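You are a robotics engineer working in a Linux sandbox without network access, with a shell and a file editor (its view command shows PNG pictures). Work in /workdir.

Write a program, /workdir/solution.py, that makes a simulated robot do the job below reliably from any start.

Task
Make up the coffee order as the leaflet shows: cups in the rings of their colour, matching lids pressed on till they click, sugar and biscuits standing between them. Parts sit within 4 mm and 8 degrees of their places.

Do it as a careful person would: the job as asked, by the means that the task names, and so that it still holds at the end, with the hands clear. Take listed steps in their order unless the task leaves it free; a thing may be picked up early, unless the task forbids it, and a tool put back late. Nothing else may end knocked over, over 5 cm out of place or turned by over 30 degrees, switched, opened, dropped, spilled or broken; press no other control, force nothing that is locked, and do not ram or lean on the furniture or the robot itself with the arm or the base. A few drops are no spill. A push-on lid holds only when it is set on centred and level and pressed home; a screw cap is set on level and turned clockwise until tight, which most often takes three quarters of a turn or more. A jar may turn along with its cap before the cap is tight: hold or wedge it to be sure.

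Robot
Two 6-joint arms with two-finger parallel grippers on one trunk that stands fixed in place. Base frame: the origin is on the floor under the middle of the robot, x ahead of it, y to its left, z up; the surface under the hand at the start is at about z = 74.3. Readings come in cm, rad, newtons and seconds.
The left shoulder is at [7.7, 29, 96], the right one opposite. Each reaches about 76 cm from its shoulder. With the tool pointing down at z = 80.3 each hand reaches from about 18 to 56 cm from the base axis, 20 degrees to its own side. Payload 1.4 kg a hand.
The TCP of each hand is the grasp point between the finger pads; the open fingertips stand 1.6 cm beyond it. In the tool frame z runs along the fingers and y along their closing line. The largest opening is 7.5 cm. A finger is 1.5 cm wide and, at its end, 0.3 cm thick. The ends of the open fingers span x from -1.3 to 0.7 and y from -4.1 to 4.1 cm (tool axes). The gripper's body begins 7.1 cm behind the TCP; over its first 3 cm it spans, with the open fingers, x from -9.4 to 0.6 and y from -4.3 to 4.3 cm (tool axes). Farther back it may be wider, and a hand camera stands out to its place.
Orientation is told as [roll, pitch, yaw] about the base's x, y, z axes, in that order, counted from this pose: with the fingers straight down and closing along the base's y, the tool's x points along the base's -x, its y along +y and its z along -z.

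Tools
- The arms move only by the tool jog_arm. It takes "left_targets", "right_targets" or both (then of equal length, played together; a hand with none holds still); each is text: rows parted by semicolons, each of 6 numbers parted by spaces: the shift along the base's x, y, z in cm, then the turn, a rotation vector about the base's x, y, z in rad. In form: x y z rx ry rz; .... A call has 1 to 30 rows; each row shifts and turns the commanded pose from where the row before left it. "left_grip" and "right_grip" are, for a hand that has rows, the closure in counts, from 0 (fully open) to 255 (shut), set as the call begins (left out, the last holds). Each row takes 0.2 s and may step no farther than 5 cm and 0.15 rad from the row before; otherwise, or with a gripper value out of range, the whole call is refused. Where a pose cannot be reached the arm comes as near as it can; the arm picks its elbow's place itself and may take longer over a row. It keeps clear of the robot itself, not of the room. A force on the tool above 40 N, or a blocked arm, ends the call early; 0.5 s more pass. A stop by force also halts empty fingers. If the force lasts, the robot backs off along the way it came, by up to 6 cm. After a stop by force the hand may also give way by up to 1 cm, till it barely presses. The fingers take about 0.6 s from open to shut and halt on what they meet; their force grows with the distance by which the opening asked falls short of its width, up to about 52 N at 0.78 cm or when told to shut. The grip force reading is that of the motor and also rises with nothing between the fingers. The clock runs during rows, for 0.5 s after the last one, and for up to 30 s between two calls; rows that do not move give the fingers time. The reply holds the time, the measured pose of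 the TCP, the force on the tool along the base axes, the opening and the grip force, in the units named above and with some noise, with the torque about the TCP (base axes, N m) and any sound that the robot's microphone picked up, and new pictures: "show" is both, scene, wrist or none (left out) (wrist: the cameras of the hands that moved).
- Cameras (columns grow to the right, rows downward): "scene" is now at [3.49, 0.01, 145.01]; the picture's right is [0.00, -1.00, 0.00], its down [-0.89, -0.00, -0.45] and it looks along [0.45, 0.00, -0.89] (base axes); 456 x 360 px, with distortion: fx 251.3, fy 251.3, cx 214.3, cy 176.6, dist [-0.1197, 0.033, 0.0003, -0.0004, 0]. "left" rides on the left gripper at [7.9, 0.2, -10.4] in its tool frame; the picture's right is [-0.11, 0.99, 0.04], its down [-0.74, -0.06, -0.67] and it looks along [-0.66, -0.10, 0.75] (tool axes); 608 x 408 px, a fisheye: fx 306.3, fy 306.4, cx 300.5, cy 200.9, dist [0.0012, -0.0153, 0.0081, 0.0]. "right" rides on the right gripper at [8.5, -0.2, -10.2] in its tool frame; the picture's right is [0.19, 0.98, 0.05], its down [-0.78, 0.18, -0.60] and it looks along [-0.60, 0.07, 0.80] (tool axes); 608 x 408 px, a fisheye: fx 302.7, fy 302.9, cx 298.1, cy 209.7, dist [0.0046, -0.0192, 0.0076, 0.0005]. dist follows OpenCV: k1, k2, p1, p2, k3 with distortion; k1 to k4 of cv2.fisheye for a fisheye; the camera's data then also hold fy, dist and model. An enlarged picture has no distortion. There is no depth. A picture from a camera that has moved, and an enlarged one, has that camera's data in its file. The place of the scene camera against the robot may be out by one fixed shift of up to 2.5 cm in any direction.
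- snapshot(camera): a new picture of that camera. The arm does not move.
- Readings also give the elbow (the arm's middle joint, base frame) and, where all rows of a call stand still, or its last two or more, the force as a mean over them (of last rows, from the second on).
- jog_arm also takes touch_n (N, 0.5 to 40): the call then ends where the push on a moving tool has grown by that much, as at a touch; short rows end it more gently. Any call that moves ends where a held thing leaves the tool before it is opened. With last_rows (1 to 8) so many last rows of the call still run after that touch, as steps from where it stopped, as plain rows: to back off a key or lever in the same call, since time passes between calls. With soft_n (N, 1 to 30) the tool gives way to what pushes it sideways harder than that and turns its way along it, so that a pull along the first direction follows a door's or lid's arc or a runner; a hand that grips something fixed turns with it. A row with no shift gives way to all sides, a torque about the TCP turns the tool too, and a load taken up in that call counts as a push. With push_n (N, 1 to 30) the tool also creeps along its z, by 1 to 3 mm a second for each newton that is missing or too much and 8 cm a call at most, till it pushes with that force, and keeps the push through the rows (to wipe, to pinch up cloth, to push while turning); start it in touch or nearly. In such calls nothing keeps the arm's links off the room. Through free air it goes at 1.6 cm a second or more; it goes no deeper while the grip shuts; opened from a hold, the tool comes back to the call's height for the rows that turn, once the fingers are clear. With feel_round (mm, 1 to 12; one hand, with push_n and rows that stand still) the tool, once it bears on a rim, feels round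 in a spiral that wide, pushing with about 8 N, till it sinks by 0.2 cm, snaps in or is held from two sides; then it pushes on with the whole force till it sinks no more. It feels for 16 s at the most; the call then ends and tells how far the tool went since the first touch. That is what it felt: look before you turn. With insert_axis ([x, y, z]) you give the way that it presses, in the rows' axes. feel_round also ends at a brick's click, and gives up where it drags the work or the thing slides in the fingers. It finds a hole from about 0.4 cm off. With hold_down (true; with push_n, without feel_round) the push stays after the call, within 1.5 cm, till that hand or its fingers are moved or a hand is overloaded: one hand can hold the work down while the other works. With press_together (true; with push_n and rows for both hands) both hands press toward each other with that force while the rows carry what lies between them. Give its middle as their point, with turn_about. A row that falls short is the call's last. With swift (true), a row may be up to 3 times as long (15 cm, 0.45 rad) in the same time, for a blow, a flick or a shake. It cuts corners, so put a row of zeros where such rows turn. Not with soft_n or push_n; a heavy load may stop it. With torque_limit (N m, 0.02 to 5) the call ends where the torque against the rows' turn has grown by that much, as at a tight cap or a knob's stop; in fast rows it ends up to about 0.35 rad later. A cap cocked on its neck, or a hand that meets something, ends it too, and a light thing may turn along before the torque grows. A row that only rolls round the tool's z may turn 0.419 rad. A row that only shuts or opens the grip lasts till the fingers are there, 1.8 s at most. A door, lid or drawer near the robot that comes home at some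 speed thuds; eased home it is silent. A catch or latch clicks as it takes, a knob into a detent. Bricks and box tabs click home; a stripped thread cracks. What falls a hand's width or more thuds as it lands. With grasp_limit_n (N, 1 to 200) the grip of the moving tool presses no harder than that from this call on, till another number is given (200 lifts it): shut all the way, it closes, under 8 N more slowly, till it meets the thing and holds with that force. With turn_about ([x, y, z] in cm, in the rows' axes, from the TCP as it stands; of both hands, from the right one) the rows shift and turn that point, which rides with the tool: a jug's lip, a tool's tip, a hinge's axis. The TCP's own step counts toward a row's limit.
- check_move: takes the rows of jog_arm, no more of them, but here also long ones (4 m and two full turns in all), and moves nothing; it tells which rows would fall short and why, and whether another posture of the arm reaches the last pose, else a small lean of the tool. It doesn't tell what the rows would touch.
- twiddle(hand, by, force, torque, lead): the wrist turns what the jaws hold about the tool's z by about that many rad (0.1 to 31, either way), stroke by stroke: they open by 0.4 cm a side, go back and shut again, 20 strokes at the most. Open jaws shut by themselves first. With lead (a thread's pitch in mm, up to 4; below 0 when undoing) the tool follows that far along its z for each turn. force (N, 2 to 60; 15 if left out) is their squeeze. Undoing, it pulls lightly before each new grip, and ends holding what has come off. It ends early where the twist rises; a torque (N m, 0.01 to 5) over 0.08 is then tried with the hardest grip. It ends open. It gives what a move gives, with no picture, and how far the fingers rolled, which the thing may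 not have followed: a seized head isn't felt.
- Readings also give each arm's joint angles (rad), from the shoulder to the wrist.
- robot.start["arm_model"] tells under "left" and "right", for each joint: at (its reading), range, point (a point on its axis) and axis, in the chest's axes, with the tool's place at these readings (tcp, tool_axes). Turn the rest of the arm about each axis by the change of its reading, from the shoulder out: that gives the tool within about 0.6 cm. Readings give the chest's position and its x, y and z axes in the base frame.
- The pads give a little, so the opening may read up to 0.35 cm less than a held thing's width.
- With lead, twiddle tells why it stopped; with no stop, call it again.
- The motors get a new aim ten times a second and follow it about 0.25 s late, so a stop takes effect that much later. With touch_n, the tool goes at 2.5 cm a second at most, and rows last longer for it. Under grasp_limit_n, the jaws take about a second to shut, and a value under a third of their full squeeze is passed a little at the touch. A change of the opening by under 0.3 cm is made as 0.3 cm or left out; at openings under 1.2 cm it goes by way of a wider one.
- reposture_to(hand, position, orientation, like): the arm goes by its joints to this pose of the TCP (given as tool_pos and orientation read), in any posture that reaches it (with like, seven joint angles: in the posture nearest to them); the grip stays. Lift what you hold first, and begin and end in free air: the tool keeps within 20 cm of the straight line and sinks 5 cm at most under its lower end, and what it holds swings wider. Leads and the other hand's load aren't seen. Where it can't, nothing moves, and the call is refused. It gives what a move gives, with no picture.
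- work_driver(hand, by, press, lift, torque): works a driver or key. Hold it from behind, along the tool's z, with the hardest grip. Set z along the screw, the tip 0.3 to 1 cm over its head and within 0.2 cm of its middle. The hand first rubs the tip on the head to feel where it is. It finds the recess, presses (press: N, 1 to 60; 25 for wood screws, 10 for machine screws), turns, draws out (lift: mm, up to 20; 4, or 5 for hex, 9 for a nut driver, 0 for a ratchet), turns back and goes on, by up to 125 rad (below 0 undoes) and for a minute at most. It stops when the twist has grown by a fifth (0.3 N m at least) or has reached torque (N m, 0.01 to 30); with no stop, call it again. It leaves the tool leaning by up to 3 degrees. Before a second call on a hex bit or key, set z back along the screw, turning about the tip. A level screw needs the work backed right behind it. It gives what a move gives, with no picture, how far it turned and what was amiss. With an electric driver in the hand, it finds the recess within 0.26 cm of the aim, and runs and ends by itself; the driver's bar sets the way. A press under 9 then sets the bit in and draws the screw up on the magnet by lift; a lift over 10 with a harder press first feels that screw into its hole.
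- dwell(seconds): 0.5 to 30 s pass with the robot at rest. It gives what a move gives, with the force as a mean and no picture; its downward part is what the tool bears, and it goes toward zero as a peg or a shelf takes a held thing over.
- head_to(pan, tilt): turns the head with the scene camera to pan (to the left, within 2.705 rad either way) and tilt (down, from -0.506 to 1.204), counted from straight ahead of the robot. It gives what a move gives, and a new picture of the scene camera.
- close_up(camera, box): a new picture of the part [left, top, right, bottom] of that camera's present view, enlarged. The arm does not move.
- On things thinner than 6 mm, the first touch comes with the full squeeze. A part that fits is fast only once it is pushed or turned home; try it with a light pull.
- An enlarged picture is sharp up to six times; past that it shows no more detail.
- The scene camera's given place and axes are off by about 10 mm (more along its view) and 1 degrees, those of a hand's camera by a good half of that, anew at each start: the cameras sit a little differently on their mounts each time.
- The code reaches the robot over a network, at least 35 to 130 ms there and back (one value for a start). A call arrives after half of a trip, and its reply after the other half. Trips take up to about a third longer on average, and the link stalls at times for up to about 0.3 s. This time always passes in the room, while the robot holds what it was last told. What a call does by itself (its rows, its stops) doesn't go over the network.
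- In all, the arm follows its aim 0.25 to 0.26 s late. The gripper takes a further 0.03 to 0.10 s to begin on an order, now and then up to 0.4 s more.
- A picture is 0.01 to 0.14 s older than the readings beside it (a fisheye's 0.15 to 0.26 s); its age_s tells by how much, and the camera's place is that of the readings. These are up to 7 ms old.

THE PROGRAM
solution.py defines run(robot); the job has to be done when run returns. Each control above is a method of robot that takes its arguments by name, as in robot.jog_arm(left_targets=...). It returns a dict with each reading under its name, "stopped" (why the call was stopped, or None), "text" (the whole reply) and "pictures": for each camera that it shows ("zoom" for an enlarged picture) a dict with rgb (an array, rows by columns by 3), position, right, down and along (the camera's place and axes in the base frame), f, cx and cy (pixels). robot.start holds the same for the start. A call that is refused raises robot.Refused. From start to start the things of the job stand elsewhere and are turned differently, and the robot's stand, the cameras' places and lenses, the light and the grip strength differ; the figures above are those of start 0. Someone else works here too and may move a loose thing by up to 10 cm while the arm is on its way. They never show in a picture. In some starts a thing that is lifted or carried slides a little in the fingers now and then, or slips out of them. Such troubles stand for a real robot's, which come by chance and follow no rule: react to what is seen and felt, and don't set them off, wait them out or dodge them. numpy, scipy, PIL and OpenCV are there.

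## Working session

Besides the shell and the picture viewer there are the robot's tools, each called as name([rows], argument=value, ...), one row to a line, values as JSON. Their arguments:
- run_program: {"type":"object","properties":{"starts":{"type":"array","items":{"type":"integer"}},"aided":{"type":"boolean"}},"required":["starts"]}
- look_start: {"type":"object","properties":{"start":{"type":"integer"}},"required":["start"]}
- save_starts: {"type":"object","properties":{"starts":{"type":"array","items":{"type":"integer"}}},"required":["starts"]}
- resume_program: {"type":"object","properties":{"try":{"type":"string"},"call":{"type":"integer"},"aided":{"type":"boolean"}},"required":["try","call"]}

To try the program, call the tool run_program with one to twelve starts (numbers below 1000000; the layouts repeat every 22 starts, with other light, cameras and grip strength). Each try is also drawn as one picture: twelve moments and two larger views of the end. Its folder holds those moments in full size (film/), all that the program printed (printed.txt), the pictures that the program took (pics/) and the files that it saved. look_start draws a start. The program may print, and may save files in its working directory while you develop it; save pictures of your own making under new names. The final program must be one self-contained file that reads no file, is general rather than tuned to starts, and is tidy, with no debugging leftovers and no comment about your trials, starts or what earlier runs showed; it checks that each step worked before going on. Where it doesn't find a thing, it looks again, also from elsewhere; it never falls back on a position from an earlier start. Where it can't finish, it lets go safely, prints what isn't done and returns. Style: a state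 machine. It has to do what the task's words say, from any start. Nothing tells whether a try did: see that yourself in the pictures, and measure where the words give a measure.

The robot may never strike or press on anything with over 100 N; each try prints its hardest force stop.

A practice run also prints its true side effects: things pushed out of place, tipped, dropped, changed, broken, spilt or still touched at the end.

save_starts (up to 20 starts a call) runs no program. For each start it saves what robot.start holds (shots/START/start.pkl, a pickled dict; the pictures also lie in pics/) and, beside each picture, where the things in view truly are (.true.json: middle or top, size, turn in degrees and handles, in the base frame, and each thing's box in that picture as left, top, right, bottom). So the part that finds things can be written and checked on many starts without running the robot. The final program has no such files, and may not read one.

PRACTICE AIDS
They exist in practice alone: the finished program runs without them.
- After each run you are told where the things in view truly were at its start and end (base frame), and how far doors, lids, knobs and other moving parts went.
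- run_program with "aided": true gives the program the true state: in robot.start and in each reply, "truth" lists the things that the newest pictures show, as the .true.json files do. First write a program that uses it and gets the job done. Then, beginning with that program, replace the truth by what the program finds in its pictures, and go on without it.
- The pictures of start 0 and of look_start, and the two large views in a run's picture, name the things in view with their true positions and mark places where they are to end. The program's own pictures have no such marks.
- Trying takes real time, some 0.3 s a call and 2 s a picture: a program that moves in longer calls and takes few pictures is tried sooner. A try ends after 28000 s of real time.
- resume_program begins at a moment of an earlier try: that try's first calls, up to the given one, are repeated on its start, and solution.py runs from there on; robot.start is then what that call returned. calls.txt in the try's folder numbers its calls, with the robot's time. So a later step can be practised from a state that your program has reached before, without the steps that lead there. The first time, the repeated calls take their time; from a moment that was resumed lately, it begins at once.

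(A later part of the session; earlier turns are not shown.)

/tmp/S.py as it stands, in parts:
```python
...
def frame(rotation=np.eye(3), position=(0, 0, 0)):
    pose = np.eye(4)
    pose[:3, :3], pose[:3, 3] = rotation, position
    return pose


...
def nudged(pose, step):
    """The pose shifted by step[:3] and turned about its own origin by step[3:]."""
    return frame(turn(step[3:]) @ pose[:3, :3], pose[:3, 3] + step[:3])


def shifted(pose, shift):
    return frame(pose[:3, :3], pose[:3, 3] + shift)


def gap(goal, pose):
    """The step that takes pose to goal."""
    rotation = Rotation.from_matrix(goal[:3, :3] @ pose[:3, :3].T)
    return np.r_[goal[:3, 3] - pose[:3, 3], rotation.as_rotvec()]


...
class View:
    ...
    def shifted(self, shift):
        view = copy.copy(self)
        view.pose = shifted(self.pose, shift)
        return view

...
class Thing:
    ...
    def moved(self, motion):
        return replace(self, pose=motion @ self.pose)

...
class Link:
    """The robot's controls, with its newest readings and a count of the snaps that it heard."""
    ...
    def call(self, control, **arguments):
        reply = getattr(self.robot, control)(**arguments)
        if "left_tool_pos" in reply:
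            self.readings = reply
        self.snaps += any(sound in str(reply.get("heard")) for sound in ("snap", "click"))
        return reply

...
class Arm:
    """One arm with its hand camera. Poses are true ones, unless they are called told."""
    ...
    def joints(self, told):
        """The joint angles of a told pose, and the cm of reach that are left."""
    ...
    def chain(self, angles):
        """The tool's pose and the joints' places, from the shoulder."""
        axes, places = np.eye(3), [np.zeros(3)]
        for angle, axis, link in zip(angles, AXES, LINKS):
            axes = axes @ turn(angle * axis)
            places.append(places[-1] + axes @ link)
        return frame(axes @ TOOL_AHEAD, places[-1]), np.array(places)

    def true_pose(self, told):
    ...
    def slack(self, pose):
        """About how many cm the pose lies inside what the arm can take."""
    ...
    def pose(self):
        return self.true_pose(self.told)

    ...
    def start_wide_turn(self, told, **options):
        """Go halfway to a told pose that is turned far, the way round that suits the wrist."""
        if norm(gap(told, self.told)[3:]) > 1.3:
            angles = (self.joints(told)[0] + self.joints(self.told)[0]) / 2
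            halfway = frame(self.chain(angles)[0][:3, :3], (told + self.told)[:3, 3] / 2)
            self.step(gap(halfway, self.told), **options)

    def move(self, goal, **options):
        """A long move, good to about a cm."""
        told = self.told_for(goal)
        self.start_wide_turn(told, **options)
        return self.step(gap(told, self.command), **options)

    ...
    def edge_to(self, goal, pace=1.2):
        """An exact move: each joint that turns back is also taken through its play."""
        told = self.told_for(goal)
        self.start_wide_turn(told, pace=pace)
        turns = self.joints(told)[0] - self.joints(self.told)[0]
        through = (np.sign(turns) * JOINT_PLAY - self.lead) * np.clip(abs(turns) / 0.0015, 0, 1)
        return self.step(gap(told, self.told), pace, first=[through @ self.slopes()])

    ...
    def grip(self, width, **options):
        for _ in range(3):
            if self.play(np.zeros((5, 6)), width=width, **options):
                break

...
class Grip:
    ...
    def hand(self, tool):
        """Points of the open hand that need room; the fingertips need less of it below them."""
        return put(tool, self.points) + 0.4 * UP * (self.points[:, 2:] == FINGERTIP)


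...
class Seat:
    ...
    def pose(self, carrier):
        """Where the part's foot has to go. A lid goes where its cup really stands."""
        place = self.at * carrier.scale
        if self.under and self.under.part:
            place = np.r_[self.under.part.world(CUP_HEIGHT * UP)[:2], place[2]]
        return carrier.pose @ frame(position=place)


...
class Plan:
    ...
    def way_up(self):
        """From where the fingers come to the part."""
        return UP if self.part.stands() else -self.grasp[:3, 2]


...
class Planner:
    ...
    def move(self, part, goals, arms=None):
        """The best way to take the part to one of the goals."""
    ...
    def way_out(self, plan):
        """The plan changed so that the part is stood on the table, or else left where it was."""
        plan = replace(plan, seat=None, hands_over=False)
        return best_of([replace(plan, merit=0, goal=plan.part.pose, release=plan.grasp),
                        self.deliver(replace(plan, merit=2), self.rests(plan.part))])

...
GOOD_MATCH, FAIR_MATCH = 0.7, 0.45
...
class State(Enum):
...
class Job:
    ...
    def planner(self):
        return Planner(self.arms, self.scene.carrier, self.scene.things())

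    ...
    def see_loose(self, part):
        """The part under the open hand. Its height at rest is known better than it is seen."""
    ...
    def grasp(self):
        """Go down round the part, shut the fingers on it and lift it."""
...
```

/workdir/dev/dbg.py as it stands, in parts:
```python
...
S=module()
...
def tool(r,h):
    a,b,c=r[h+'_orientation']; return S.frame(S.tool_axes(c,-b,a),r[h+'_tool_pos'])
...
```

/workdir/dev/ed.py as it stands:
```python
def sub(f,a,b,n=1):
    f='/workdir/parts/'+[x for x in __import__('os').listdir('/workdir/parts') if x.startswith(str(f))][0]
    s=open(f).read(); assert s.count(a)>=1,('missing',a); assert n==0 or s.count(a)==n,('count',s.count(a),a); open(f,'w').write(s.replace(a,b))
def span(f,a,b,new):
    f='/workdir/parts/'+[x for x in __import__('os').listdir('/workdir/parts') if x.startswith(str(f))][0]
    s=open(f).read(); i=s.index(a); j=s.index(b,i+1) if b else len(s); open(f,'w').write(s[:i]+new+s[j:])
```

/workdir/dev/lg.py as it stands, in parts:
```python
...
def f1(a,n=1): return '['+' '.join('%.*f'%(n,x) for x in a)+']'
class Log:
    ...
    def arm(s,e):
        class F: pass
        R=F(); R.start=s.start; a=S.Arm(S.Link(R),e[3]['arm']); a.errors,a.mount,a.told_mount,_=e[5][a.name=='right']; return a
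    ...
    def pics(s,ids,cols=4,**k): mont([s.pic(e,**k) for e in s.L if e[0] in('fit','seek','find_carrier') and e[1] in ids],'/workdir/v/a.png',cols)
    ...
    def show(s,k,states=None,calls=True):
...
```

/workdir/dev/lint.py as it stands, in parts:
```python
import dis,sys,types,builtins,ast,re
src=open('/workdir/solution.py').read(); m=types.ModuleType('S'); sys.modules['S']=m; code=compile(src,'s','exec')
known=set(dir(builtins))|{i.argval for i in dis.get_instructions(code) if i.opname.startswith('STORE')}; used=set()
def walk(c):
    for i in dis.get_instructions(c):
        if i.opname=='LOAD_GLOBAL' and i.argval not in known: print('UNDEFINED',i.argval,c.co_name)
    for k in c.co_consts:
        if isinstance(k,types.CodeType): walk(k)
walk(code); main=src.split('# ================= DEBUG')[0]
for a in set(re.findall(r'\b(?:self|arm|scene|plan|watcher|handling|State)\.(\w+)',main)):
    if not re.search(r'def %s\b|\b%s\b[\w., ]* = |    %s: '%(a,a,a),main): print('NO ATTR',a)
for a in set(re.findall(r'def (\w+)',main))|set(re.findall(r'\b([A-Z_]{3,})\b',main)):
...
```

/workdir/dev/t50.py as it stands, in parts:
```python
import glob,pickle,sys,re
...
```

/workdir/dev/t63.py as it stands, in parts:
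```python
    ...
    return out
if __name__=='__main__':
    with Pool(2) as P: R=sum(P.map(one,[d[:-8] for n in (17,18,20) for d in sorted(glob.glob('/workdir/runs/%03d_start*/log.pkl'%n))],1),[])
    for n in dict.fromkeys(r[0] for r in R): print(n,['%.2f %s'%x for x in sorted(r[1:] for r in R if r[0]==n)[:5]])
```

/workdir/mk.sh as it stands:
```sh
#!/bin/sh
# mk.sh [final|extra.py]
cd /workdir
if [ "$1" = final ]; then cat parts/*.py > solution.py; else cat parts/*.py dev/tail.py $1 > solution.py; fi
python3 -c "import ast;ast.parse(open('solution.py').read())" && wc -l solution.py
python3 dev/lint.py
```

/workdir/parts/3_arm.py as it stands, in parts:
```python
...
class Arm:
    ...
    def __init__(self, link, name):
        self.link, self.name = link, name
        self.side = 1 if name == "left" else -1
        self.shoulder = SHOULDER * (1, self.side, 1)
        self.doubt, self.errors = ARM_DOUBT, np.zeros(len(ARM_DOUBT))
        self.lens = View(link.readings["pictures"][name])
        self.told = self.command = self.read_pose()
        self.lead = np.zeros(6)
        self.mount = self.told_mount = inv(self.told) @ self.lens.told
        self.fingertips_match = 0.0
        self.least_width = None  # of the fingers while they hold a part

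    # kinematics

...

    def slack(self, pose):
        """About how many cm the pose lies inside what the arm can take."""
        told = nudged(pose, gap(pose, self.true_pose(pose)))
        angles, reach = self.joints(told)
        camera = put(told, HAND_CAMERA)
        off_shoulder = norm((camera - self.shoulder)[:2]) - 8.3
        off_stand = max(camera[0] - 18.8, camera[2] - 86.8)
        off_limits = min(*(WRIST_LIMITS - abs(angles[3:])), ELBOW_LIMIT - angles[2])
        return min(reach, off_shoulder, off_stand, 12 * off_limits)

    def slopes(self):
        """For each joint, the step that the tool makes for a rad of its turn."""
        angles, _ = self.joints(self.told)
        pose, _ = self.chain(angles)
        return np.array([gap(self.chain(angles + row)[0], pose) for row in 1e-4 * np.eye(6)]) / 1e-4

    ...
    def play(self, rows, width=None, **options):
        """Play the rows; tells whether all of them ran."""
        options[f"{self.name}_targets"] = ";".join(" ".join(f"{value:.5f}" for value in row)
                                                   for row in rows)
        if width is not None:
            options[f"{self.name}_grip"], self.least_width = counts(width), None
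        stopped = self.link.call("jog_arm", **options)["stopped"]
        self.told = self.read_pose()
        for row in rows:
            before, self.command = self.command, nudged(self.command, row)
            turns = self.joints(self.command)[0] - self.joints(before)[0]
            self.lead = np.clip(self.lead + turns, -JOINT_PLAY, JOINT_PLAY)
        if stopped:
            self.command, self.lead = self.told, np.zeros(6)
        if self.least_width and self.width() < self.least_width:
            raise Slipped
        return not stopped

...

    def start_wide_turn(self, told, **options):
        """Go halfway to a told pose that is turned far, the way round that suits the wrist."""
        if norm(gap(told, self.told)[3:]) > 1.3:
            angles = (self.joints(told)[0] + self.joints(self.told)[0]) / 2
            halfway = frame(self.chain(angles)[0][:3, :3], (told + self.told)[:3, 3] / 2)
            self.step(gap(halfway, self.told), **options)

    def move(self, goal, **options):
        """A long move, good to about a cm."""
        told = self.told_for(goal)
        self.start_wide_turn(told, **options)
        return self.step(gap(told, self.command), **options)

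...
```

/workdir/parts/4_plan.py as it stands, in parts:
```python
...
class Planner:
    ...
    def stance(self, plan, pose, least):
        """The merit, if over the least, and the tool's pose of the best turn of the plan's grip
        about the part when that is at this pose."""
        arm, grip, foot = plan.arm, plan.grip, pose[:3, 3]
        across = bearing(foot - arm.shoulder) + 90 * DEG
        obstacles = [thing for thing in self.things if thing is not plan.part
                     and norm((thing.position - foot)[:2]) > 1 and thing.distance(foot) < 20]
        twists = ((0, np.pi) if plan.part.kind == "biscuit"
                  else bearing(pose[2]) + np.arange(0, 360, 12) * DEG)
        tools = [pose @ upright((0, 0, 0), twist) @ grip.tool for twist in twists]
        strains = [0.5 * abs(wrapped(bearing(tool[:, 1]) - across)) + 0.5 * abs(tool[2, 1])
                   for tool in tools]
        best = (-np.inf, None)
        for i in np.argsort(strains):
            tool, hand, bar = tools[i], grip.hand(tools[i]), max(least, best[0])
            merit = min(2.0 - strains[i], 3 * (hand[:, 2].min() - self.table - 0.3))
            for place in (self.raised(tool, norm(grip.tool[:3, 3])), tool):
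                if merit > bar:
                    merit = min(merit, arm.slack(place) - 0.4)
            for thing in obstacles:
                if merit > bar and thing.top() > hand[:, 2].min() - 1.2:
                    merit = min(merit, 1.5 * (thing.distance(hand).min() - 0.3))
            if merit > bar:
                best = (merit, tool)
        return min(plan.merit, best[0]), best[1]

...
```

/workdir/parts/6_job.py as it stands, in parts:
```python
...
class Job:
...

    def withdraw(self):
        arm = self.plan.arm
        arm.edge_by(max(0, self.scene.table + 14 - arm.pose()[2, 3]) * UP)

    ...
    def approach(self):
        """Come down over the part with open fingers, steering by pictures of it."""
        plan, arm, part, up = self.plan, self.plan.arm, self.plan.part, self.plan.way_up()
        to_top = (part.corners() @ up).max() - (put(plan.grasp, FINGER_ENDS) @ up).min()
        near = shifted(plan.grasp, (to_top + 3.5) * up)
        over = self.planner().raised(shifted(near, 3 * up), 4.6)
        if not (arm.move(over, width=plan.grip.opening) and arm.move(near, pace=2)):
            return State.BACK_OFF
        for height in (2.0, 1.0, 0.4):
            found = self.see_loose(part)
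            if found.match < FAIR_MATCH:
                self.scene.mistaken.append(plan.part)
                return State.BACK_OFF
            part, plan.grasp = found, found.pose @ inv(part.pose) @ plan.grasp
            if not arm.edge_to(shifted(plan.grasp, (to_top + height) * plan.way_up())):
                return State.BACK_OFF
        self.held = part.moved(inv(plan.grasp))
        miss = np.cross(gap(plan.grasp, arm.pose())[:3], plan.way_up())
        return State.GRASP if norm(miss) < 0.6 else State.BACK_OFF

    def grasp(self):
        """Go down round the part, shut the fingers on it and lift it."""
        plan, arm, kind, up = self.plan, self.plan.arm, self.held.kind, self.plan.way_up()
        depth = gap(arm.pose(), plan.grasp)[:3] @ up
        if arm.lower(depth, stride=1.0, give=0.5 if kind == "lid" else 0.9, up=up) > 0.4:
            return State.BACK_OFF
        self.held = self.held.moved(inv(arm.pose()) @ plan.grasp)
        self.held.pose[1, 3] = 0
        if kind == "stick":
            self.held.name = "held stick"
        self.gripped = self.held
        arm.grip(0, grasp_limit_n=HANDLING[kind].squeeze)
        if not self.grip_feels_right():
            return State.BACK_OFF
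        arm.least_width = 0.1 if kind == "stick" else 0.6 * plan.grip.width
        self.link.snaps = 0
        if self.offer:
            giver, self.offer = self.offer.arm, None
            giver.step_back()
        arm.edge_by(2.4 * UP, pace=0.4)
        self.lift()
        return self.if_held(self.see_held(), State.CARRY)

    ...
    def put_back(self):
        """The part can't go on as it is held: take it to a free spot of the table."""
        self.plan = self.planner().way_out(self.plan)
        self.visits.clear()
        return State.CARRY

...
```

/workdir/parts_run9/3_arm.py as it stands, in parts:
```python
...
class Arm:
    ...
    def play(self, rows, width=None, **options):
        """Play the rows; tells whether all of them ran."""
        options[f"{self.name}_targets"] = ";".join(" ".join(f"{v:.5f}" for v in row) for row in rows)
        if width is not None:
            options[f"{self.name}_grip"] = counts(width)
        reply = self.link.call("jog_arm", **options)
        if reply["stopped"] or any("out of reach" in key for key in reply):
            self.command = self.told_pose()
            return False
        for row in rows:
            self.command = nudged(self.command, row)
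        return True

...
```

```bash
cd /workdir/dev; export OMP_NUM_THREADS=1; python3 -c "
from lg import *
for r,k in (('21:177',0),('21:90',3),('21:92',3)):
    g=Log(r); g.show(k,states=['grasp','back_off'])
" | cut -c1-260; python3 t50.py 16 | grep -v 019_ | cut -c1-330
```

```text
#0 call 44 black cup left merit 2.0 lean 20 at [46.5 29.1] hd -0 -> [42.9 17.1] hd -24
-- grasp
53 [0.01 -0.02 -1.01]  -> [46.31 29.16 6.97] F [1 -1 1] w7.50 g0 T[46.7 28.8 76.1]0 
54 [0.01 -0.02 -1.01]  -> [46.28 29.22 6.01] F [-1 0 1] w7.50 g0 T[46.7 28.8 76.1]0 
55 [0.00 -0.01 -0.44]  -> [46.33 29.17 5.61] F [0 0 1] w7.50 g0 T[46.7 28.8 76.1]0 
56 [0.00 0.00 0.00] {'grasp_limit_n': 12, 'grip': 255} -> [46.22 29.21 5.41] F [-2 1 1] w5.68 g12 T[46.7 28.8 76.1]0 
57 [0.17 0.01 2.91]  -> [45.97 29.20 7.44] F [0 -0 -1] w5.68 g12 T[46.4 28.8 78.0]1 
58 [-0.09 0.04 7.09]  -> [46.42 29.10 13.95] F [-3 -0 -2] w3.84 g0 T[46.3 27.4 76.1]0 {'stopped': 'stopped in row 9 (left hand): the held thing left the tool; the commanded pose is now the measured one'}
59 [0.03 0.01 0.80]  -> [46.42 29.18 14.67] F [7 -1 0] w1.74 g0 T[46.3 27.4 76.1]0 
-- back_off
60 [0.00 0.00 0.00] {'grip': 0} -> [46.40 29.11 14.57] F [1 -1 0] w7.50 g0 T[46.3 27.4 76.1]0 
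61 [0.00 0.00 -0.00]  -> [46.40 29.11 14.57] F [1 1 -1] w7.50 g0 T[46.3 27.4 76.1]0 
#3 call 173 black cup left merit 1.7 lean 15 at [30.5 27.8] hd -35 -> [45.6 -0.8] hd -42
-- grasp
182 [0.00 -0.00 -1.01]  -> [30.41 27.75 6.83] F [1 0 0] w7.46 g0 T[30.7 27.8 76.1]0 
183 [0.00 -0.00 -1.01]  -> [30.46 27.76 5.75] F [0 0 1] w7.46 g0 T[30.7 27.8 76.1]0 
184 [0.00 -0.00 -0.21]  -> [30.38 27.74 5.49] F [0 0 1] w7.46 g0 T[30.7 27.8 76.1]0 
185 [0.00 0.00 0.00] {'grasp_limit_n': 12, 'grip': 255} -> [30.33 27.78 5.43] F [-0 0 1] w5.50 g7 T[30.7 27.8 76.1]0 
186 [0.22 0.02 2.75]  -> [30.21 27.77 7.76] F [-0 0 -2] w5.50 g7 T[30.5 27.8 78.4]0 
187 [0.00 0.08 6.37]  -> [30.53 27.70 14.35] F [-4 -0 -0] w3.31 g0 T[33.7 27.1 76.1]0 {'stopped': 'stopped in row 10 (left hand): the held thing left the tool; the commanded pose is now the measured one'}
-- back_off
188 [0.00 0.00 0.00] {'grip': 0} -> [30.53 27.74 14.34] F [1 0 -1] w7.50 g0 T[33.7 27.1 76.1]0 
189 [0.00 0.00 0.00]  -> [30.53 27.74 14.34] F [-0 0 -0] w7.50 g0 T[33.7 27.1 76.1]0 
#3 call 181 white cup left merit 1.7 lean 25 at [24.9 -18.7] hd -100 -> [26.0 -2.4] hd -68
-- grasp
190 [-0.01 -0.01 -0.99]  -> [24.77 -18.88 7.46] F [-1 0 1] w7.50 g0 T[24.7 -18.9 77.5]0 
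191 [-0.01 -0.01 -0.99]  -> [24.81 -18.90 6.39] F [0 -1 0] w7.50 g0 T[24.7 -18.9 77.5]0 
192 [-0.00 -0.00 -0.45]  -> [24.81 -18.94 5.94] F [0 -1 1] w7.50 g0 T[24.7 -18.9 77.5]0 
193 [0.00 0.00 0.00] {'grasp_limit_n': 12, 'grip': 255} -> [24.80 -18.89 5.62] F [0 -1 -0] w5.90 g14 T[24.6 -18.9 77.5]0 
194 [0.17 -0.06 3.02]  -> [24.67 -18.51 7.54] F [4 -7 -2] w5.90 g15 T[24.4 -18.5 79.3]1 
195 [0.26 0.12 7.59]  -> [24.87 -18.80 15.68] F [-2 0 -1] w2.86 g0 T[27.1 -21.3 77.5]0 {'stopped': 'stopped in row 10 (left hand): the held thing left the tool; the commanded pose is now the measured one'}
-- back_off
196 [0.00 0.00 0.00] {'grip': 0} -> [24.85 -18.78 15.47] F [-0 0 -0] w7.46 g0 T[27.1 -21.3 77.5]0 
197 [0.00 0.00 -0.00]  -> [24.85 -18.78 15.47] F [0 1 0] w7.46 g0 T[27.1 -21.3 77.5]0 
016_start67 4  | 016_start68 2  | 016_start70 2  | 016_start72 2  | 016_start73 4  | 016_start74 2  | 017_start88 14  | 017_start89 12  | 017_start90 12 [(229, 347.3, 'row 19 (right hand): the held thing left the tool; ', None)]
017_start91 12  | 017_start92 13  | 017_start93 12  | 017_start94 12  | 017_start95 12  | 017_start96 12  | 017_start97 12  | 018_start110 13 [(275, 406.9, 'row 1 (right hand): the force on the tool passed it', None)]
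018_start111 12  | 018_start112 13  | 018_start113 12  | 018_start115 12  | 018_start116 13 [(289, 443.4, '', 'thud')]
018_start117 13 [(274, 409.9, 'row 1 (right hand): the held thing left the tool; t', None)]
018_start118 12 [(366, 525.2, 'row 4 (left hand): the force on the tool passed its', None)]
018_start119 12  | 018_start5 12  | 018_start8 15 [(254, 392.8, 'row 14 (right hand): the held thing left the tool; ', None), (412, 655.4, '', 'thud'), (429, 679.1, 'row 5 (left hand): the held thing left the tool; th', None)]
020_start154 20 [(236, 349.2, '', 'thud'), (318, 498.9, 'row 9 (right hand): the held thing left the tool; t', None), (917, 1341.5, '', 'thud')]
020_start155 16 [(481, 765.4, '', 'thud')]
020_start156 19  | 020_start157 16 [(462, 796.2, '', 'thud')]
020_start158 19 [(101, 170.0, 'row 9 (left hand): the held thing left the tool; th', None), (785, 1346.4, '', 'thud'), (952, 1570.5, '', 'thud')]
020_start159 19 [(264, 448.2, '', 'thud'), (804, 1341.8, '', 'thud')]
021_start158 12  | 021_start160 12  | 021_start161 10  | 021_start162 12  | 021_start163 12  | 021_start176 12  | 021_start177 13 [(58, 103.4, 'row 9 (left hand): the held thing left the tool; th', None)]
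021_start178 12  | 021_start8 12  | 021_start90 13 [(187, 288.6, 'row 10 (left hand): the held thing left the tool; t', None)]
021_start92 13 [(195, 302.6, 'row 10 (left hand): the held thing left the tool; t', None)]
021_start95 10  | 
```

```bash
cd /workdir/dev; export OMP_NUM_THREADS=1; cat > t64.py <<'EOF'
from lg import *
from collections import Counter
from multiprocessing import Pool
def one(d):
    r=d.split('/')[-1].replace('_start',':'); g=Log(r); out=[]; st=None
    class F: start=g.start
    A={h:S.Arm(S.Link(F),h) for h in('left','right')}
    for e in g.L:
        if e[0]=='state': st=e[2]
        if e[0]=='call':
            for k,v in e[4].items():
                if 'out of reach' in k:
                    h=k.split()[0]; T=tool(e[4],h); out.append((r,st,re.sub(r'row \d+|[\d.]+','',v)[4:40],e[1],A[h].slack(T),T))
    return out
if __name__=='__main__':
    with Pool(2) as P: R=sum(P.map(one,[d[:-8] for n in map(int,sys.argv[1:]) for d in sorted(glob.glob('/workdir/runs/%03d_start*/log.pkl'%n))],1),[])
    G={}
    for x in R: G.setdefault(x[:3],[]).append(x)
    for k,v in G.items(): print(*k,len(v),'c%d'%v[0][3],'slack %.1f..%.1f'%(min(x[4] for x in v),max(x[4] for x in v)),f1(v[0][5][:3,3],0))
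EOF
python3 t64.py 17 18 20 21
```

```text
017:95 grasp the arm would meet the robot's body; 3 c158 slack 4.1..4.3 [22 22 81]
020:156 check the arm can't take that pose from th 1 c128 slack 0.0..0.0 [46 14 84]
020:157 aim joint  at its end ( is at the should 2 c563 slack 0.1..0.1 [35 3 87]
020:158 trace the arm would meet the robot's body; 1 c111 slack -7.3..-7.3 [18 -30 95]
020:158 trace joint  at its end ( is at the should 5 c115 slack 0.0..0.1 [22 -43 97]
020:158 approach the arm would meet the robot's body; 16 c605 slack 6.5..6.9 [19 -43 88]
020:158 grasp the arm would meet the robot's body; 4 c612 slack 6.5..6.9 [19 -43 88]
021:161 approach the arm would meet the robot's body; 55 c176 slack -3.2..-3.0 [21 31 92]
021:161 trace joint  at its end ( is at the should 22 c186 slack -0.0..0.2 [19 46 104]
021:161 trace the arm would meet the robot's body; 33 c192 slack 3.3..3.5 [17 37 94]
021:163 insert the arm would meet the robot's body; 1 c271 slack 1.1..1.1 [26 1 80]
021:163 aim joint  at its end ( is at the should 6 c275 slack 0.0..0.2 [29 6 86]
021:176 approach the arm would meet the robot's body; 40 c193 slack -2.6..-2.2 [23 -32 92]
021:176 trace joint  at its end ( is at the should 8 c203 slack 0.1..0.2 [22 -45 104]
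021:176 trace the arm would meet the robot's body; 8 c238 slack -5.3..-3.8 [19 -32 93]
021:95 approach the arm would meet the robot's body; 55 c175 slack -3.5..-2.5 [21 31 92]
021:95 trace joint  at its end ( is at the should 22 c185 slack -0.0..0.2 [20 45 105]
021:95 trace the arm would meet the robot's body; 33 c191 slack -4.7..3.7 [17 37 93]
```

```bash
cd /workdir/dev && cat > e7.py <<'EOF'
from ed import *
span(3,'    def slack(self','        angles, reach = self.joints(told)','''    def slack(self, pose):
        """About how many cm the pose lies inside what the arm can take."""
        return self.told_slack(nudged(pose, gap(pose, self.true_pose(pose))))

    def slack_between(self, start, end):
        """The least slack on the straight way from one told pose to another."""
        step = gap(end, start)
        return min(self.told_slack(nudged(start, share * step)) for share in np.arange(0.1, 1, 0.1))

    def told_slack(self, told):
''')
span(3,'    def start_wide_turn','    def move(self','''    def go_halfway(self, told, **options):
        """Go to a stop on the way to a told pose, if the straight way won't do: the wrist has to
        turn the way round that suits it, and the hand has to pass ahead of the shoulder."""
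        step = gap(told, self.told)
        if norm(step[3:]) > 1.3 or norm(step[:2]) > 8 and self.slack_between(self.told, told) < 0.3:
            angles = (self.joints(told)[0] + self.joints(self.told)[0]) / 2
            x, y, z = (told + self.told)[:3, 3] / 2
            stops = [frame(self.chain(angles)[0][:3, :3], (ahead, y, z))
                     for ahead in np.arange(x, max(x + 1, 38), 2)]
            stop = max(stops, key=lambda each: min(0.5, self.slack_between(self.told, each),
                                                   self.slack_between(each, told)))
            self.step(gap(stop, self.told), **options)

''')
sub(3,'self.start_wide_turn(','self.go_halfway(',2)
sub(3,'''        stopped = self.link.call("jog_arm", **options)["stopped"]
''','''        reply = self.link.call("jog_arm", **options)
        stopped = reply["stopped"] or "out of reach" in reply["text"]
''')
sub(3,'''        self.least_width = None  # of the fingers while they hold a part
''','''        self.least_width = None  # of the fingers while they hold a part
        self.balks = []          # poses at which the hand couldn't do its work
''')
sub(3,'''    def slopes(self):''','''    def trust(self, pose):
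        """A merit that is low near the poses at which the hand has balked."""
        steps = [gap(pose, balk) for balk in self.balks]
        return min((0.5 + 0.2 * norm(step[:3]) + norm(step[3:]) for step in steps), default=2)

    def slopes(self):''')
sub(4,"merit = min(2.0 - strains[i], 3 * (hand[:, 2].min() - self.table - 0.3))","merit = min(2 - strains[i], arm.trust(tool), 3 * (hand[:, 2].min() - self.table - 0.3))")
span(6,'''        if not (arm.move(over, width''','    def grasp(self','''        if not (arm.move(over, width=plan.grip.opening) and arm.move(near, pace=2)):
            return self.balk()
        for height in (2.0, 1.0, 0.4):
            found = self.see_loose(part)
            if found.match < FAIR_MATCH:
                self.scene.mistaken.append(plan.part)
                return State.BACK_OFF
            part, plan.grasp = found, found.pose @ inv(part.pose) @ plan.grasp
            if not arm.edge_to(shifted(plan.grasp, (to_top + height) * plan.way_up())):
                return self.balk()
        if norm(np.cross(gap(plan.grasp, arm.pose())[:3], plan.way_up())) > 0.6:
            return self.balk()
        self.held = part.moved(inv(plan.grasp))
        return State.GRASP

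''')
sub(6,'''give=0.5 if kind == "lid" else 0.9, up=up) > 0.4:
            return State.BACK_OFF''','''give=0.5 if kind == "lid" else 0.9, up=up) > 0.4:
            return self.balk()''')
sub(6,'''    def withdraw(self):''','''    def balk(self):
        """The hand doesn't get to the part in this stance; another is to be tried."""
        self.plan.arm.balks.append(self.plan.grasp)
        return State.BACK_OFF

    def withdraw(self):''')
sub(6,'''        self.plan = self.planner().way_out(self.plan)''','''        self.plan.arm.balks.append(self.plan.release)
        self.plan = self.planner().way_out(self.plan)''')
EOF
python3 e7.py; cd ..; awk 'length>100{print FILENAME":"FNR": "length": "$0}' parts/*.py; ./mk.sh; cd dev; export OMP_NUM_THREADS=1; python3 -c "
from lg import *
g=Log('21:161'); e=[e for e in g.L if e[0]=='call' and e[1]==176][0]; print(e[4]['text'][:1500])
e=[e for e in g.L if e[0]=='call' and e[1]==186][0]; print({k:v for k,v in e[4].items() if 'reach' in k}, e[4]['left_joint angles'])
g=Log('21:163'); g.show(4,states=['insert'])
" | cut -c1-300
```

```text
2150 solution.py
NO ATTR mean
UNUSED ZYZ
UNUSED INTER_LINEAR
UNUSED MORPH_CLOSE
UNUSED MORPH_OPEN
t: 270.4
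left_tool_pos: [21.06, 31.39, 91.8]
left_orientation: [0.026, -0.085, -0.06]
left_ft_force: [-0.1, -0.4, 0.7]
left_moment: [-0.03, 0.04, 0.0]
left_gripper_width: 7.52
left_grip_force: 0.1
left_joint angles: [-0.044, -0.367, 0.0, 2.358, 1.063, 1.587, -0.103]
left_elbow: [-1.41, 29.71, 120.6]
left hand out of reach, approached as far as the arm can: row 8 (row 8: the arm would meet the robot's body; short by 3.4 cm and 0.087 rad)
right_tool_pos: [20.9, -47.18, 100.09]
right_orientation: [0.064, -0.159, 0.429]
right_ft_force: [-0.2, 0.9, -0.6]
right_moment: [-0.03, -0.04, 0.01]
right_gripper_width: 7.48
right_grip_force: 0.0
right_joint angles: [-0.801, -0.105, 0.0, 1.824, 1.431, 1.4, -1.237]
right_elbow: [5.51, -29.4, 122.3]
left joints allow a turn about the tool's z of: [1.745, 0.0]
chest position: [-0.0, -0.0, 96.0]
chest axes: [[1.0, 0.0, 0.0], [0.0, 1.0, 0.0], [0.0, 0.0, 1.0]]
head pan, tilt: [0.0, 1.0]
{'left hand out of reach, approached as far as the arm can': 'row 10 (row 10: joint 4 at its end (1 is at the shoulder); short by 3.9 cm and 0.07 rad)'} [-0.74, -0.225, 0.0, 1.751, 1.525, 1.494, -1.168]
#4 call 229 white lid right merit 2.0 lean 20 at [34.5 -27.6] hd 1 -> [28.0 5.4] hd 56
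-- insert
262 [-0.10 0.13 -0.48]  -> [26.66 3.02 10.18] F [-1 -1 0] w5.24 g7 T[28.3 3.2 82.0]5 
263 [-0.01 0.01 -0.34]  -> [26.62 3.02 9.78] F [0 1 1] w5.24 g8 T[28.3 3.2 81.6]5 
264 [-0.66 -1.01 -1.28]  -> [26.23 2.25 8.81] F [-1 -0 1] w5.24 g8 T[27.8 2.5 80.6]5 
265 [-1.05 -1.37 -1.42]  -> [25.74 1.66 7.93] F [1 1 2] w5.24 g8 T[27.4 1.8 79.7]28 
266 [-0.43 -0.87 -1.05]  -> [25.54 1.28 7.49] F [-1 -0 4] w5.21 g14 T[27.2 1.6 79.2]36 
267 [-0.96 -1.23 -1.24]  -> [25.46 1.24 7.41] F [1 1 8] w5.21 g13 T[27.2 1.5 79.2]36 
268 [-0.33 -0.82 -0.99]  -> [25.49 1.19 7.22] F [0 -1 15] w5.21 g13 T[27.2 1.6 79.1]39 
269 [-0.75 -1.35 -1.22]  -> [25.52 1.15 7.11] F [-2 -0 22] w5.21 g13 T[27.2 1.6 79.0]39 
270 [-1.11 -1.20 -1.23]  -> [25.13 0.93 6.54] F [-1 -2 26] w5.21 g13 T[27.2 1.6 79.0]38 
271 [-0.87 -1.53 -1.17]  -> [25.14 0.90 6.50] F [-2 -1 29] w5.21 g13 T[27.2 1.6 79.0]38 {'right hand out of reach, approached as far as the arm can': "row 2 (row 2: the arm would meet the robot's body; short by 0.6 cm and 0.017 rad)"}
272 [4.55 7.40 6.60]  -> [25.69 1.67 7.46] F [-0 -0 1] w5.21 g13 T[27.3 1.8 79.1]38 
273 [0.19 -0.47 6.84]  -> [25.80 1.59 13.87] F [-0 -0 -0] w5.21 g13 T[27.3 1.8 85.5]38 
-- insert
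303 [0.09 0.12 -0.49]  -> [28.44 5.99 8.94] F [-0 -2 1] w5.21 g13 T[29.6 5.5 80.6]6 
304 [-0.10 -0.09 -0.53]  -> [28.43 6.00 8.90] F [-1 -2 2] w5.21 g13 T[29.6 5.5 80.5]6 
305 [-0.09 -0.09 -0.49]  -> [28.35 6.02 8.88] F [-0 -1 4] w5.21 g13 T[29.6 5.4 80.5]6 
306 [-0.09 -0.10 -0.47]  -> [28.36 6.04 8.84] F [-1 -1 4] w5.21 g13 T[29.6 5.4 80.5]6 
307 [-0.17 -0.12 -0.75]  -> [28.36 6.05 8.61] F [-1 -2 7] w5.21 g13 T[29.6 5.4 80.4]2 
308 [-0.12 -0.34 -0.85]  -> [28.46 6.08 8.46] F [-3 -4 10] w5.21 g13 T[29.7 5.5 80.3]1 
309 [-0.46 -0.41 -0.76]  -> [28.43 6.09 8.38] F [-4 -6 13] w5.21 g14 T[29.7 5.5 80.3]1 
310 [-0.43 -0.34 -1.02]  -> [28.35 6.10 8.25] F [0 1 16] w5.21 g14 T[29.6 5.5 80.2]1 {'heard': 'snap'}
```

```bash
cd /workdir/dev; export OMP_NUM_THREADS=1; python3 -c "
from lg import *
g=Log('21:163'); g.show(4,states=['grasp','carry','measure','aim'])
" | cut -c1-200 | head -70
```

```text
#4 call 229 white lid right merit 2.0 lean 20 at [34.5 -27.6] hd 1 -> [28.0 5.4] hd 56
-- grasp
238 [-0.27 0.00 -1.13]  -> [34.48 -27.68 2.57] F [-1 0 2] w6.31 g0 T[36.1 -28.1 74.2]0 
239 [0.00 0.00 0.00] {'grasp_limit_n': 12, 'grip': 255} -> [34.42 -27.67 2.48] F [1 0 1] w5.24 g8 T[36.1 -28.1 74.2]0 
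240 [0.26 0.00 2.78]  -> [34.35 -27.62 5.07] F [0 0 -2] w5.24 g8 T[36.0 -28.1 76.8]0 
241 [0.00 -0.03 6.81]  -> [34.46 -27.64 11.80] F [-1 0 -1] w5.24 g8 T[36.1 -28.1 83.5]0 
     v96 white lid m0.98 n48 d[0.03 -0.01 0.08] r[0.1 -0.1 0.0] at [34.73 -27.61 9.37]
     v96 white lid m0.78 n36 d[1.08 0.28 -0.37] r[-5.8 5.6 -0.2] at [35.78 -27.31 8.92]
-- carry
243 [-6.89 33.97 0.02]  -> [28.13 5.47 11.72] F [-1 -1 -1] w5.24 g7 T[29.8 5.5 83.5]0 
-- measure
     v97 white lid m0.60 n29 d[0.24 0.23 -0.32] r[-0.4 0.0 0.0] at [28.52 5.98 8.90]
     v97 white lid m0.86 n43 d[1.42 2.19 -1.55] r[-3.8 2.3 0.0] at [29.69 7.94 7.67]
-- aim
245 [-1.32 -2.61 0.94]  -> [26.62 3.02 12.34] F [1 2 -0] w5.24 g8 T[28.2 3.3 84.1]4 
     v98 carrier m0.97 n208 d[0.14 -0.12 0.04] r[-0.1 -0.1 -0.3] at [35.70 0.53 0.04]
247 [-0.00 -0.17 -0.90]  -> [26.67 2.99 12.11] F [-1 0 1] w5.24 g7 T[28.2 3.3 83.9]5 
     v99 carrier m0.97 n207 d[0.02 -0.01 -0.05] r[-0.1 -0.1 -0.3] at [35.72 0.51 -0.01]
249 [-0.09 -0.06 -0.94]  -> [26.44 2.71 11.05] F [0 0 0] w5.24 g8 T[28.0 3.0 82.8]4 
     v100 carrier m0.96 n207 d[-0.05 0.07 0.03] r[-0.1 -0.1 -0.2] at [35.67 0.58 0.02]
251 [0.26 0.42 -0.28]  -> [26.77 3.15 10.65] F [0 -1 1] w5.24 g8 T[28.3 3.4 82.4]5 
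     v101 carrier m0.97 n208 d[0.03 -0.04 -0.00] r[-0.1 -0.1 -0.3] at [35.70 0.54 0.02]
253 [0.00 -0.15 2.84]  -> [26.63 2.93 12.97] F [0 0 -1] w5.24 g8 T[28.2 3.2 84.7]4 
-- aim
254 [-0.34 0.10 -1.06]  -> [26.55 3.09 12.58] F [1 -1 0] w5.24 g8 T[28.3 3.3 84.4]5 
     v102 carrier m0.95 n202 d[0.01 0.02 0.01] r[-0.1 -0.0 0.0] at [35.57 0.67 0.01]
256 [-0.07 -0.09 -0.80]  -> [26.42 2.98 11.73] F [-0 -0 1] w5.24 g8 T[28.1 3.1 83.5]4 
     v103 carrier m0.96 n209 d[0.00 -0.00 -0.00] r[-0.1 -0.1 -0.1] at [35.57 0.66 0.00]
258 [0.29 -0.11 -0.58]  -> [26.68 3.00 11.09] F [1 -0 1] w5.24 g8 T[28.2 3.3 82.9]5 
     v104 carrier m0.96 n207 d[0.14 -0.12 -0.00] r[-0.0 -0.0 -0.3] at [35.71 0.54 0.00]
260 [-0.03 -0.09 -0.51]  -> [26.65 2.84 10.54] F [-0 0 1] w5.24 g8 T[28.2 3.1 82.3]5 
     v105 carrier m0.96 n207 d[0.02 -0.00 -0.01] r[-0.1 -0.0 -0.3] at [35.73 0.54 -0.00]
-- measure
     v106 white lid m0.57 n27 d[0.20 0.14 0.17] r[-0.0 -0.0 0.0] at [26.09 1.95 11.52]
     v106 white lid m0.95 n37 d[0.33 0.53 0.23] r[28.6 -15.4 -0.7] at [26.22 2.34 11.57]
-- aim
275 [2.38 4.29 -2.02]  -> [28.06 5.68 12.55] F [-2 -3 -1] w5.21 g14 T[29.4 5.2 84.1]10 {'right hand out of reach, approached as far as the arm can': 'row 8 (row 8: joint 4 at its end (1 is at the shou
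     v107 carrier m1.00 n182 d[-0.04 -0.14 0.08] r[-0.1 -0.1 -0.2] at [35.52 0.51 0.08]
277 [0.22 0.28 -1.54]  -> [28.00 5.62 12.23] F [-5 -9 -2] w5.21 g13 T[29.3 5.1 83.9]9 {'right hand out of reach, approached as far as the arm can': 'row 2 (row 2: joint 4 at its end (1 is at the shoul
     v108 carrier m1.00 n181 d[-0.01 -0.13 -0.11] r[-0.4 -0.1 -0.2] at [35.50 0.38 -0.03]
279 [0.60 0.11 -2.08]  -> [28.47 5.69 10.22] F [-0 1 0] w5.21 g13 T[29.6 5.3 81.8]9 
     v109 carrier m1.00 n178 d[0.16 0.03 0.09] r[-0.1 -0.1 -0.4] at [35.67 0.41 0.06]
281 [-0.32 0.35 -0.41]  -> [28.35 5.84 9.80] F [-1 -1 1] w5.21 g13 T[29.6 5.3 81.4]9 
     v110 carrier m1.00 n176 d[-0.16 0.13 0.02] r[-0.1 -0.0 -0.3] at [35.51 0.54 0.08]
283 [-0.10 -0.00 -0.68]  -> [28.19 5.84 9.06] F [0 0 1] w5.21 g13 T[29.5 5.3 80.7]9 
     v111 carrier m1.00 n174 d[-0.00 0.04 -0.02] r[-0.1 -0.1 -0.2] at [35.51 0.58 0.06]
285 [0.14 -0.23 2.99]  -> [28.26 5.78 11.27] F [1 2 -0] w5.21 g13 T[29.5 5.3 82.8]9 
-- aim
286 [-0.16 0.25 -0.65]  -> [28.10 5.58 11.15] F [-0 0 0] w5.21 g13 T[29.4 5.1 82.7]8 {'right hand out of reach, approached as far as the arm can': 'row 2 (row 2: joint 4 at its end (1 is at the should
     v112 carrier m1.00 n175 d[0.00 -0.11 0.11] r[-0.1 -0.1 -0.2] at [35.56 0.54 0.11]
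288 [0.24 0.36 -0.71]  -> [28.44 6.07 10.56] F [-2 -2 0] w5.21 g13 T[29.7 5.5 82.2]9 
     v113 carrier m1.00 n183 d[-0.02 0.01 -0.02] r[-0.1 -0.0 -0.2] at [35.54 0.55 0.09]
290 [-0.14 -0.12 -0.44]  -> [28.15 5.64 9.63] F [2 2 -2] w5.21 g12 T[29.4 5.1 81.2]8 
     v114 carrier m1.00 n168 d[0.02 -0.00 0.03] r[-0.1 -0.1 -0.2] at [35.56 0.55 0.12]
292 [0.19 0.15 -0.30]  -> [28.51 6.10 10.02] F [-1 -2 1] w5.21 g13 T[29.7 5.6 81.6]9 
     v115 carrier m1.00 n184 d[0.05 -0.05 -0.08] r[-0.1 -0.1 -0.3] at [35.61 0.50 0.04]
294 [0.02 -0.31 2.58]  -> [28.34 5.73 9.98] F [2 2 -0] w5.21 g13 T[29.5 5.2 81.6]8 {'right hand out of reach, approached as far as the arm can': 'row 3 (row 3: joint 4 at its end (1 is at the shoulder
-- aim
295 [-0.19 0.25 0.61]  -> [28.05 5.55 9.86] F [6 9 0] w5.21 g13 T[29.3 4.9 81.4]7 {'right hand out of reach, approached as far as the arm can': 'row 2 (row 2: joint 4 at its end (1 is at the shoulder)
     v116 carrier m1.00 n162 d[-0.03 -0.14 0.15] r[-0.1 -0.1 -0.2] at [35.53 0.51 0.15]
297 [0.27 0.27 0.24]  -> [28.16 5.61 9.99] F [-1 0 -0] w5.21 g12 T[29.4 5.1 81.6]7 {'right hand out of reach, approached as far as the arm can': 'row 3 (row 3: joint 4 at its end (1 is at the shoulder
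     v117 carrier m0.99 n170 d[0.06 -0.00 -0.06] r[-0.1 -0.0 -0.3] at [35.59 0.51 0.09]
299 [0.27 0.20 -0.57]  -> [28.33 5.82 9.67] F [-2 -2 -1] w5.21 g13 T[29.5 5.3 81.3]7 
     v118 carrier m1.00 n176 d[-0.00 -0.05 -0.03] r[-0.1 -0.0 -0.3] at [35.59 0.46 0.06]
301 [0.11 0.12 -0.44]  -> [28.36 5.87 9.22] F [-1 -1 -1] w5.21 g13 T[29.5 5.3 80.8]7 
     v119 carrier m1.00 n175 d[0.02 0.04 0.03] r[-0.1 -0.1 -0.3] at [35.61 0.50 0.09]
```

```bash
cd /workdir/dev; export OMP_NUM_THREADS=1; python3 -c "
from lg import *
g=Log('21:163'); g.pics([96,97],crop=1.7,size=420)
"
```

```text
(no output)
```

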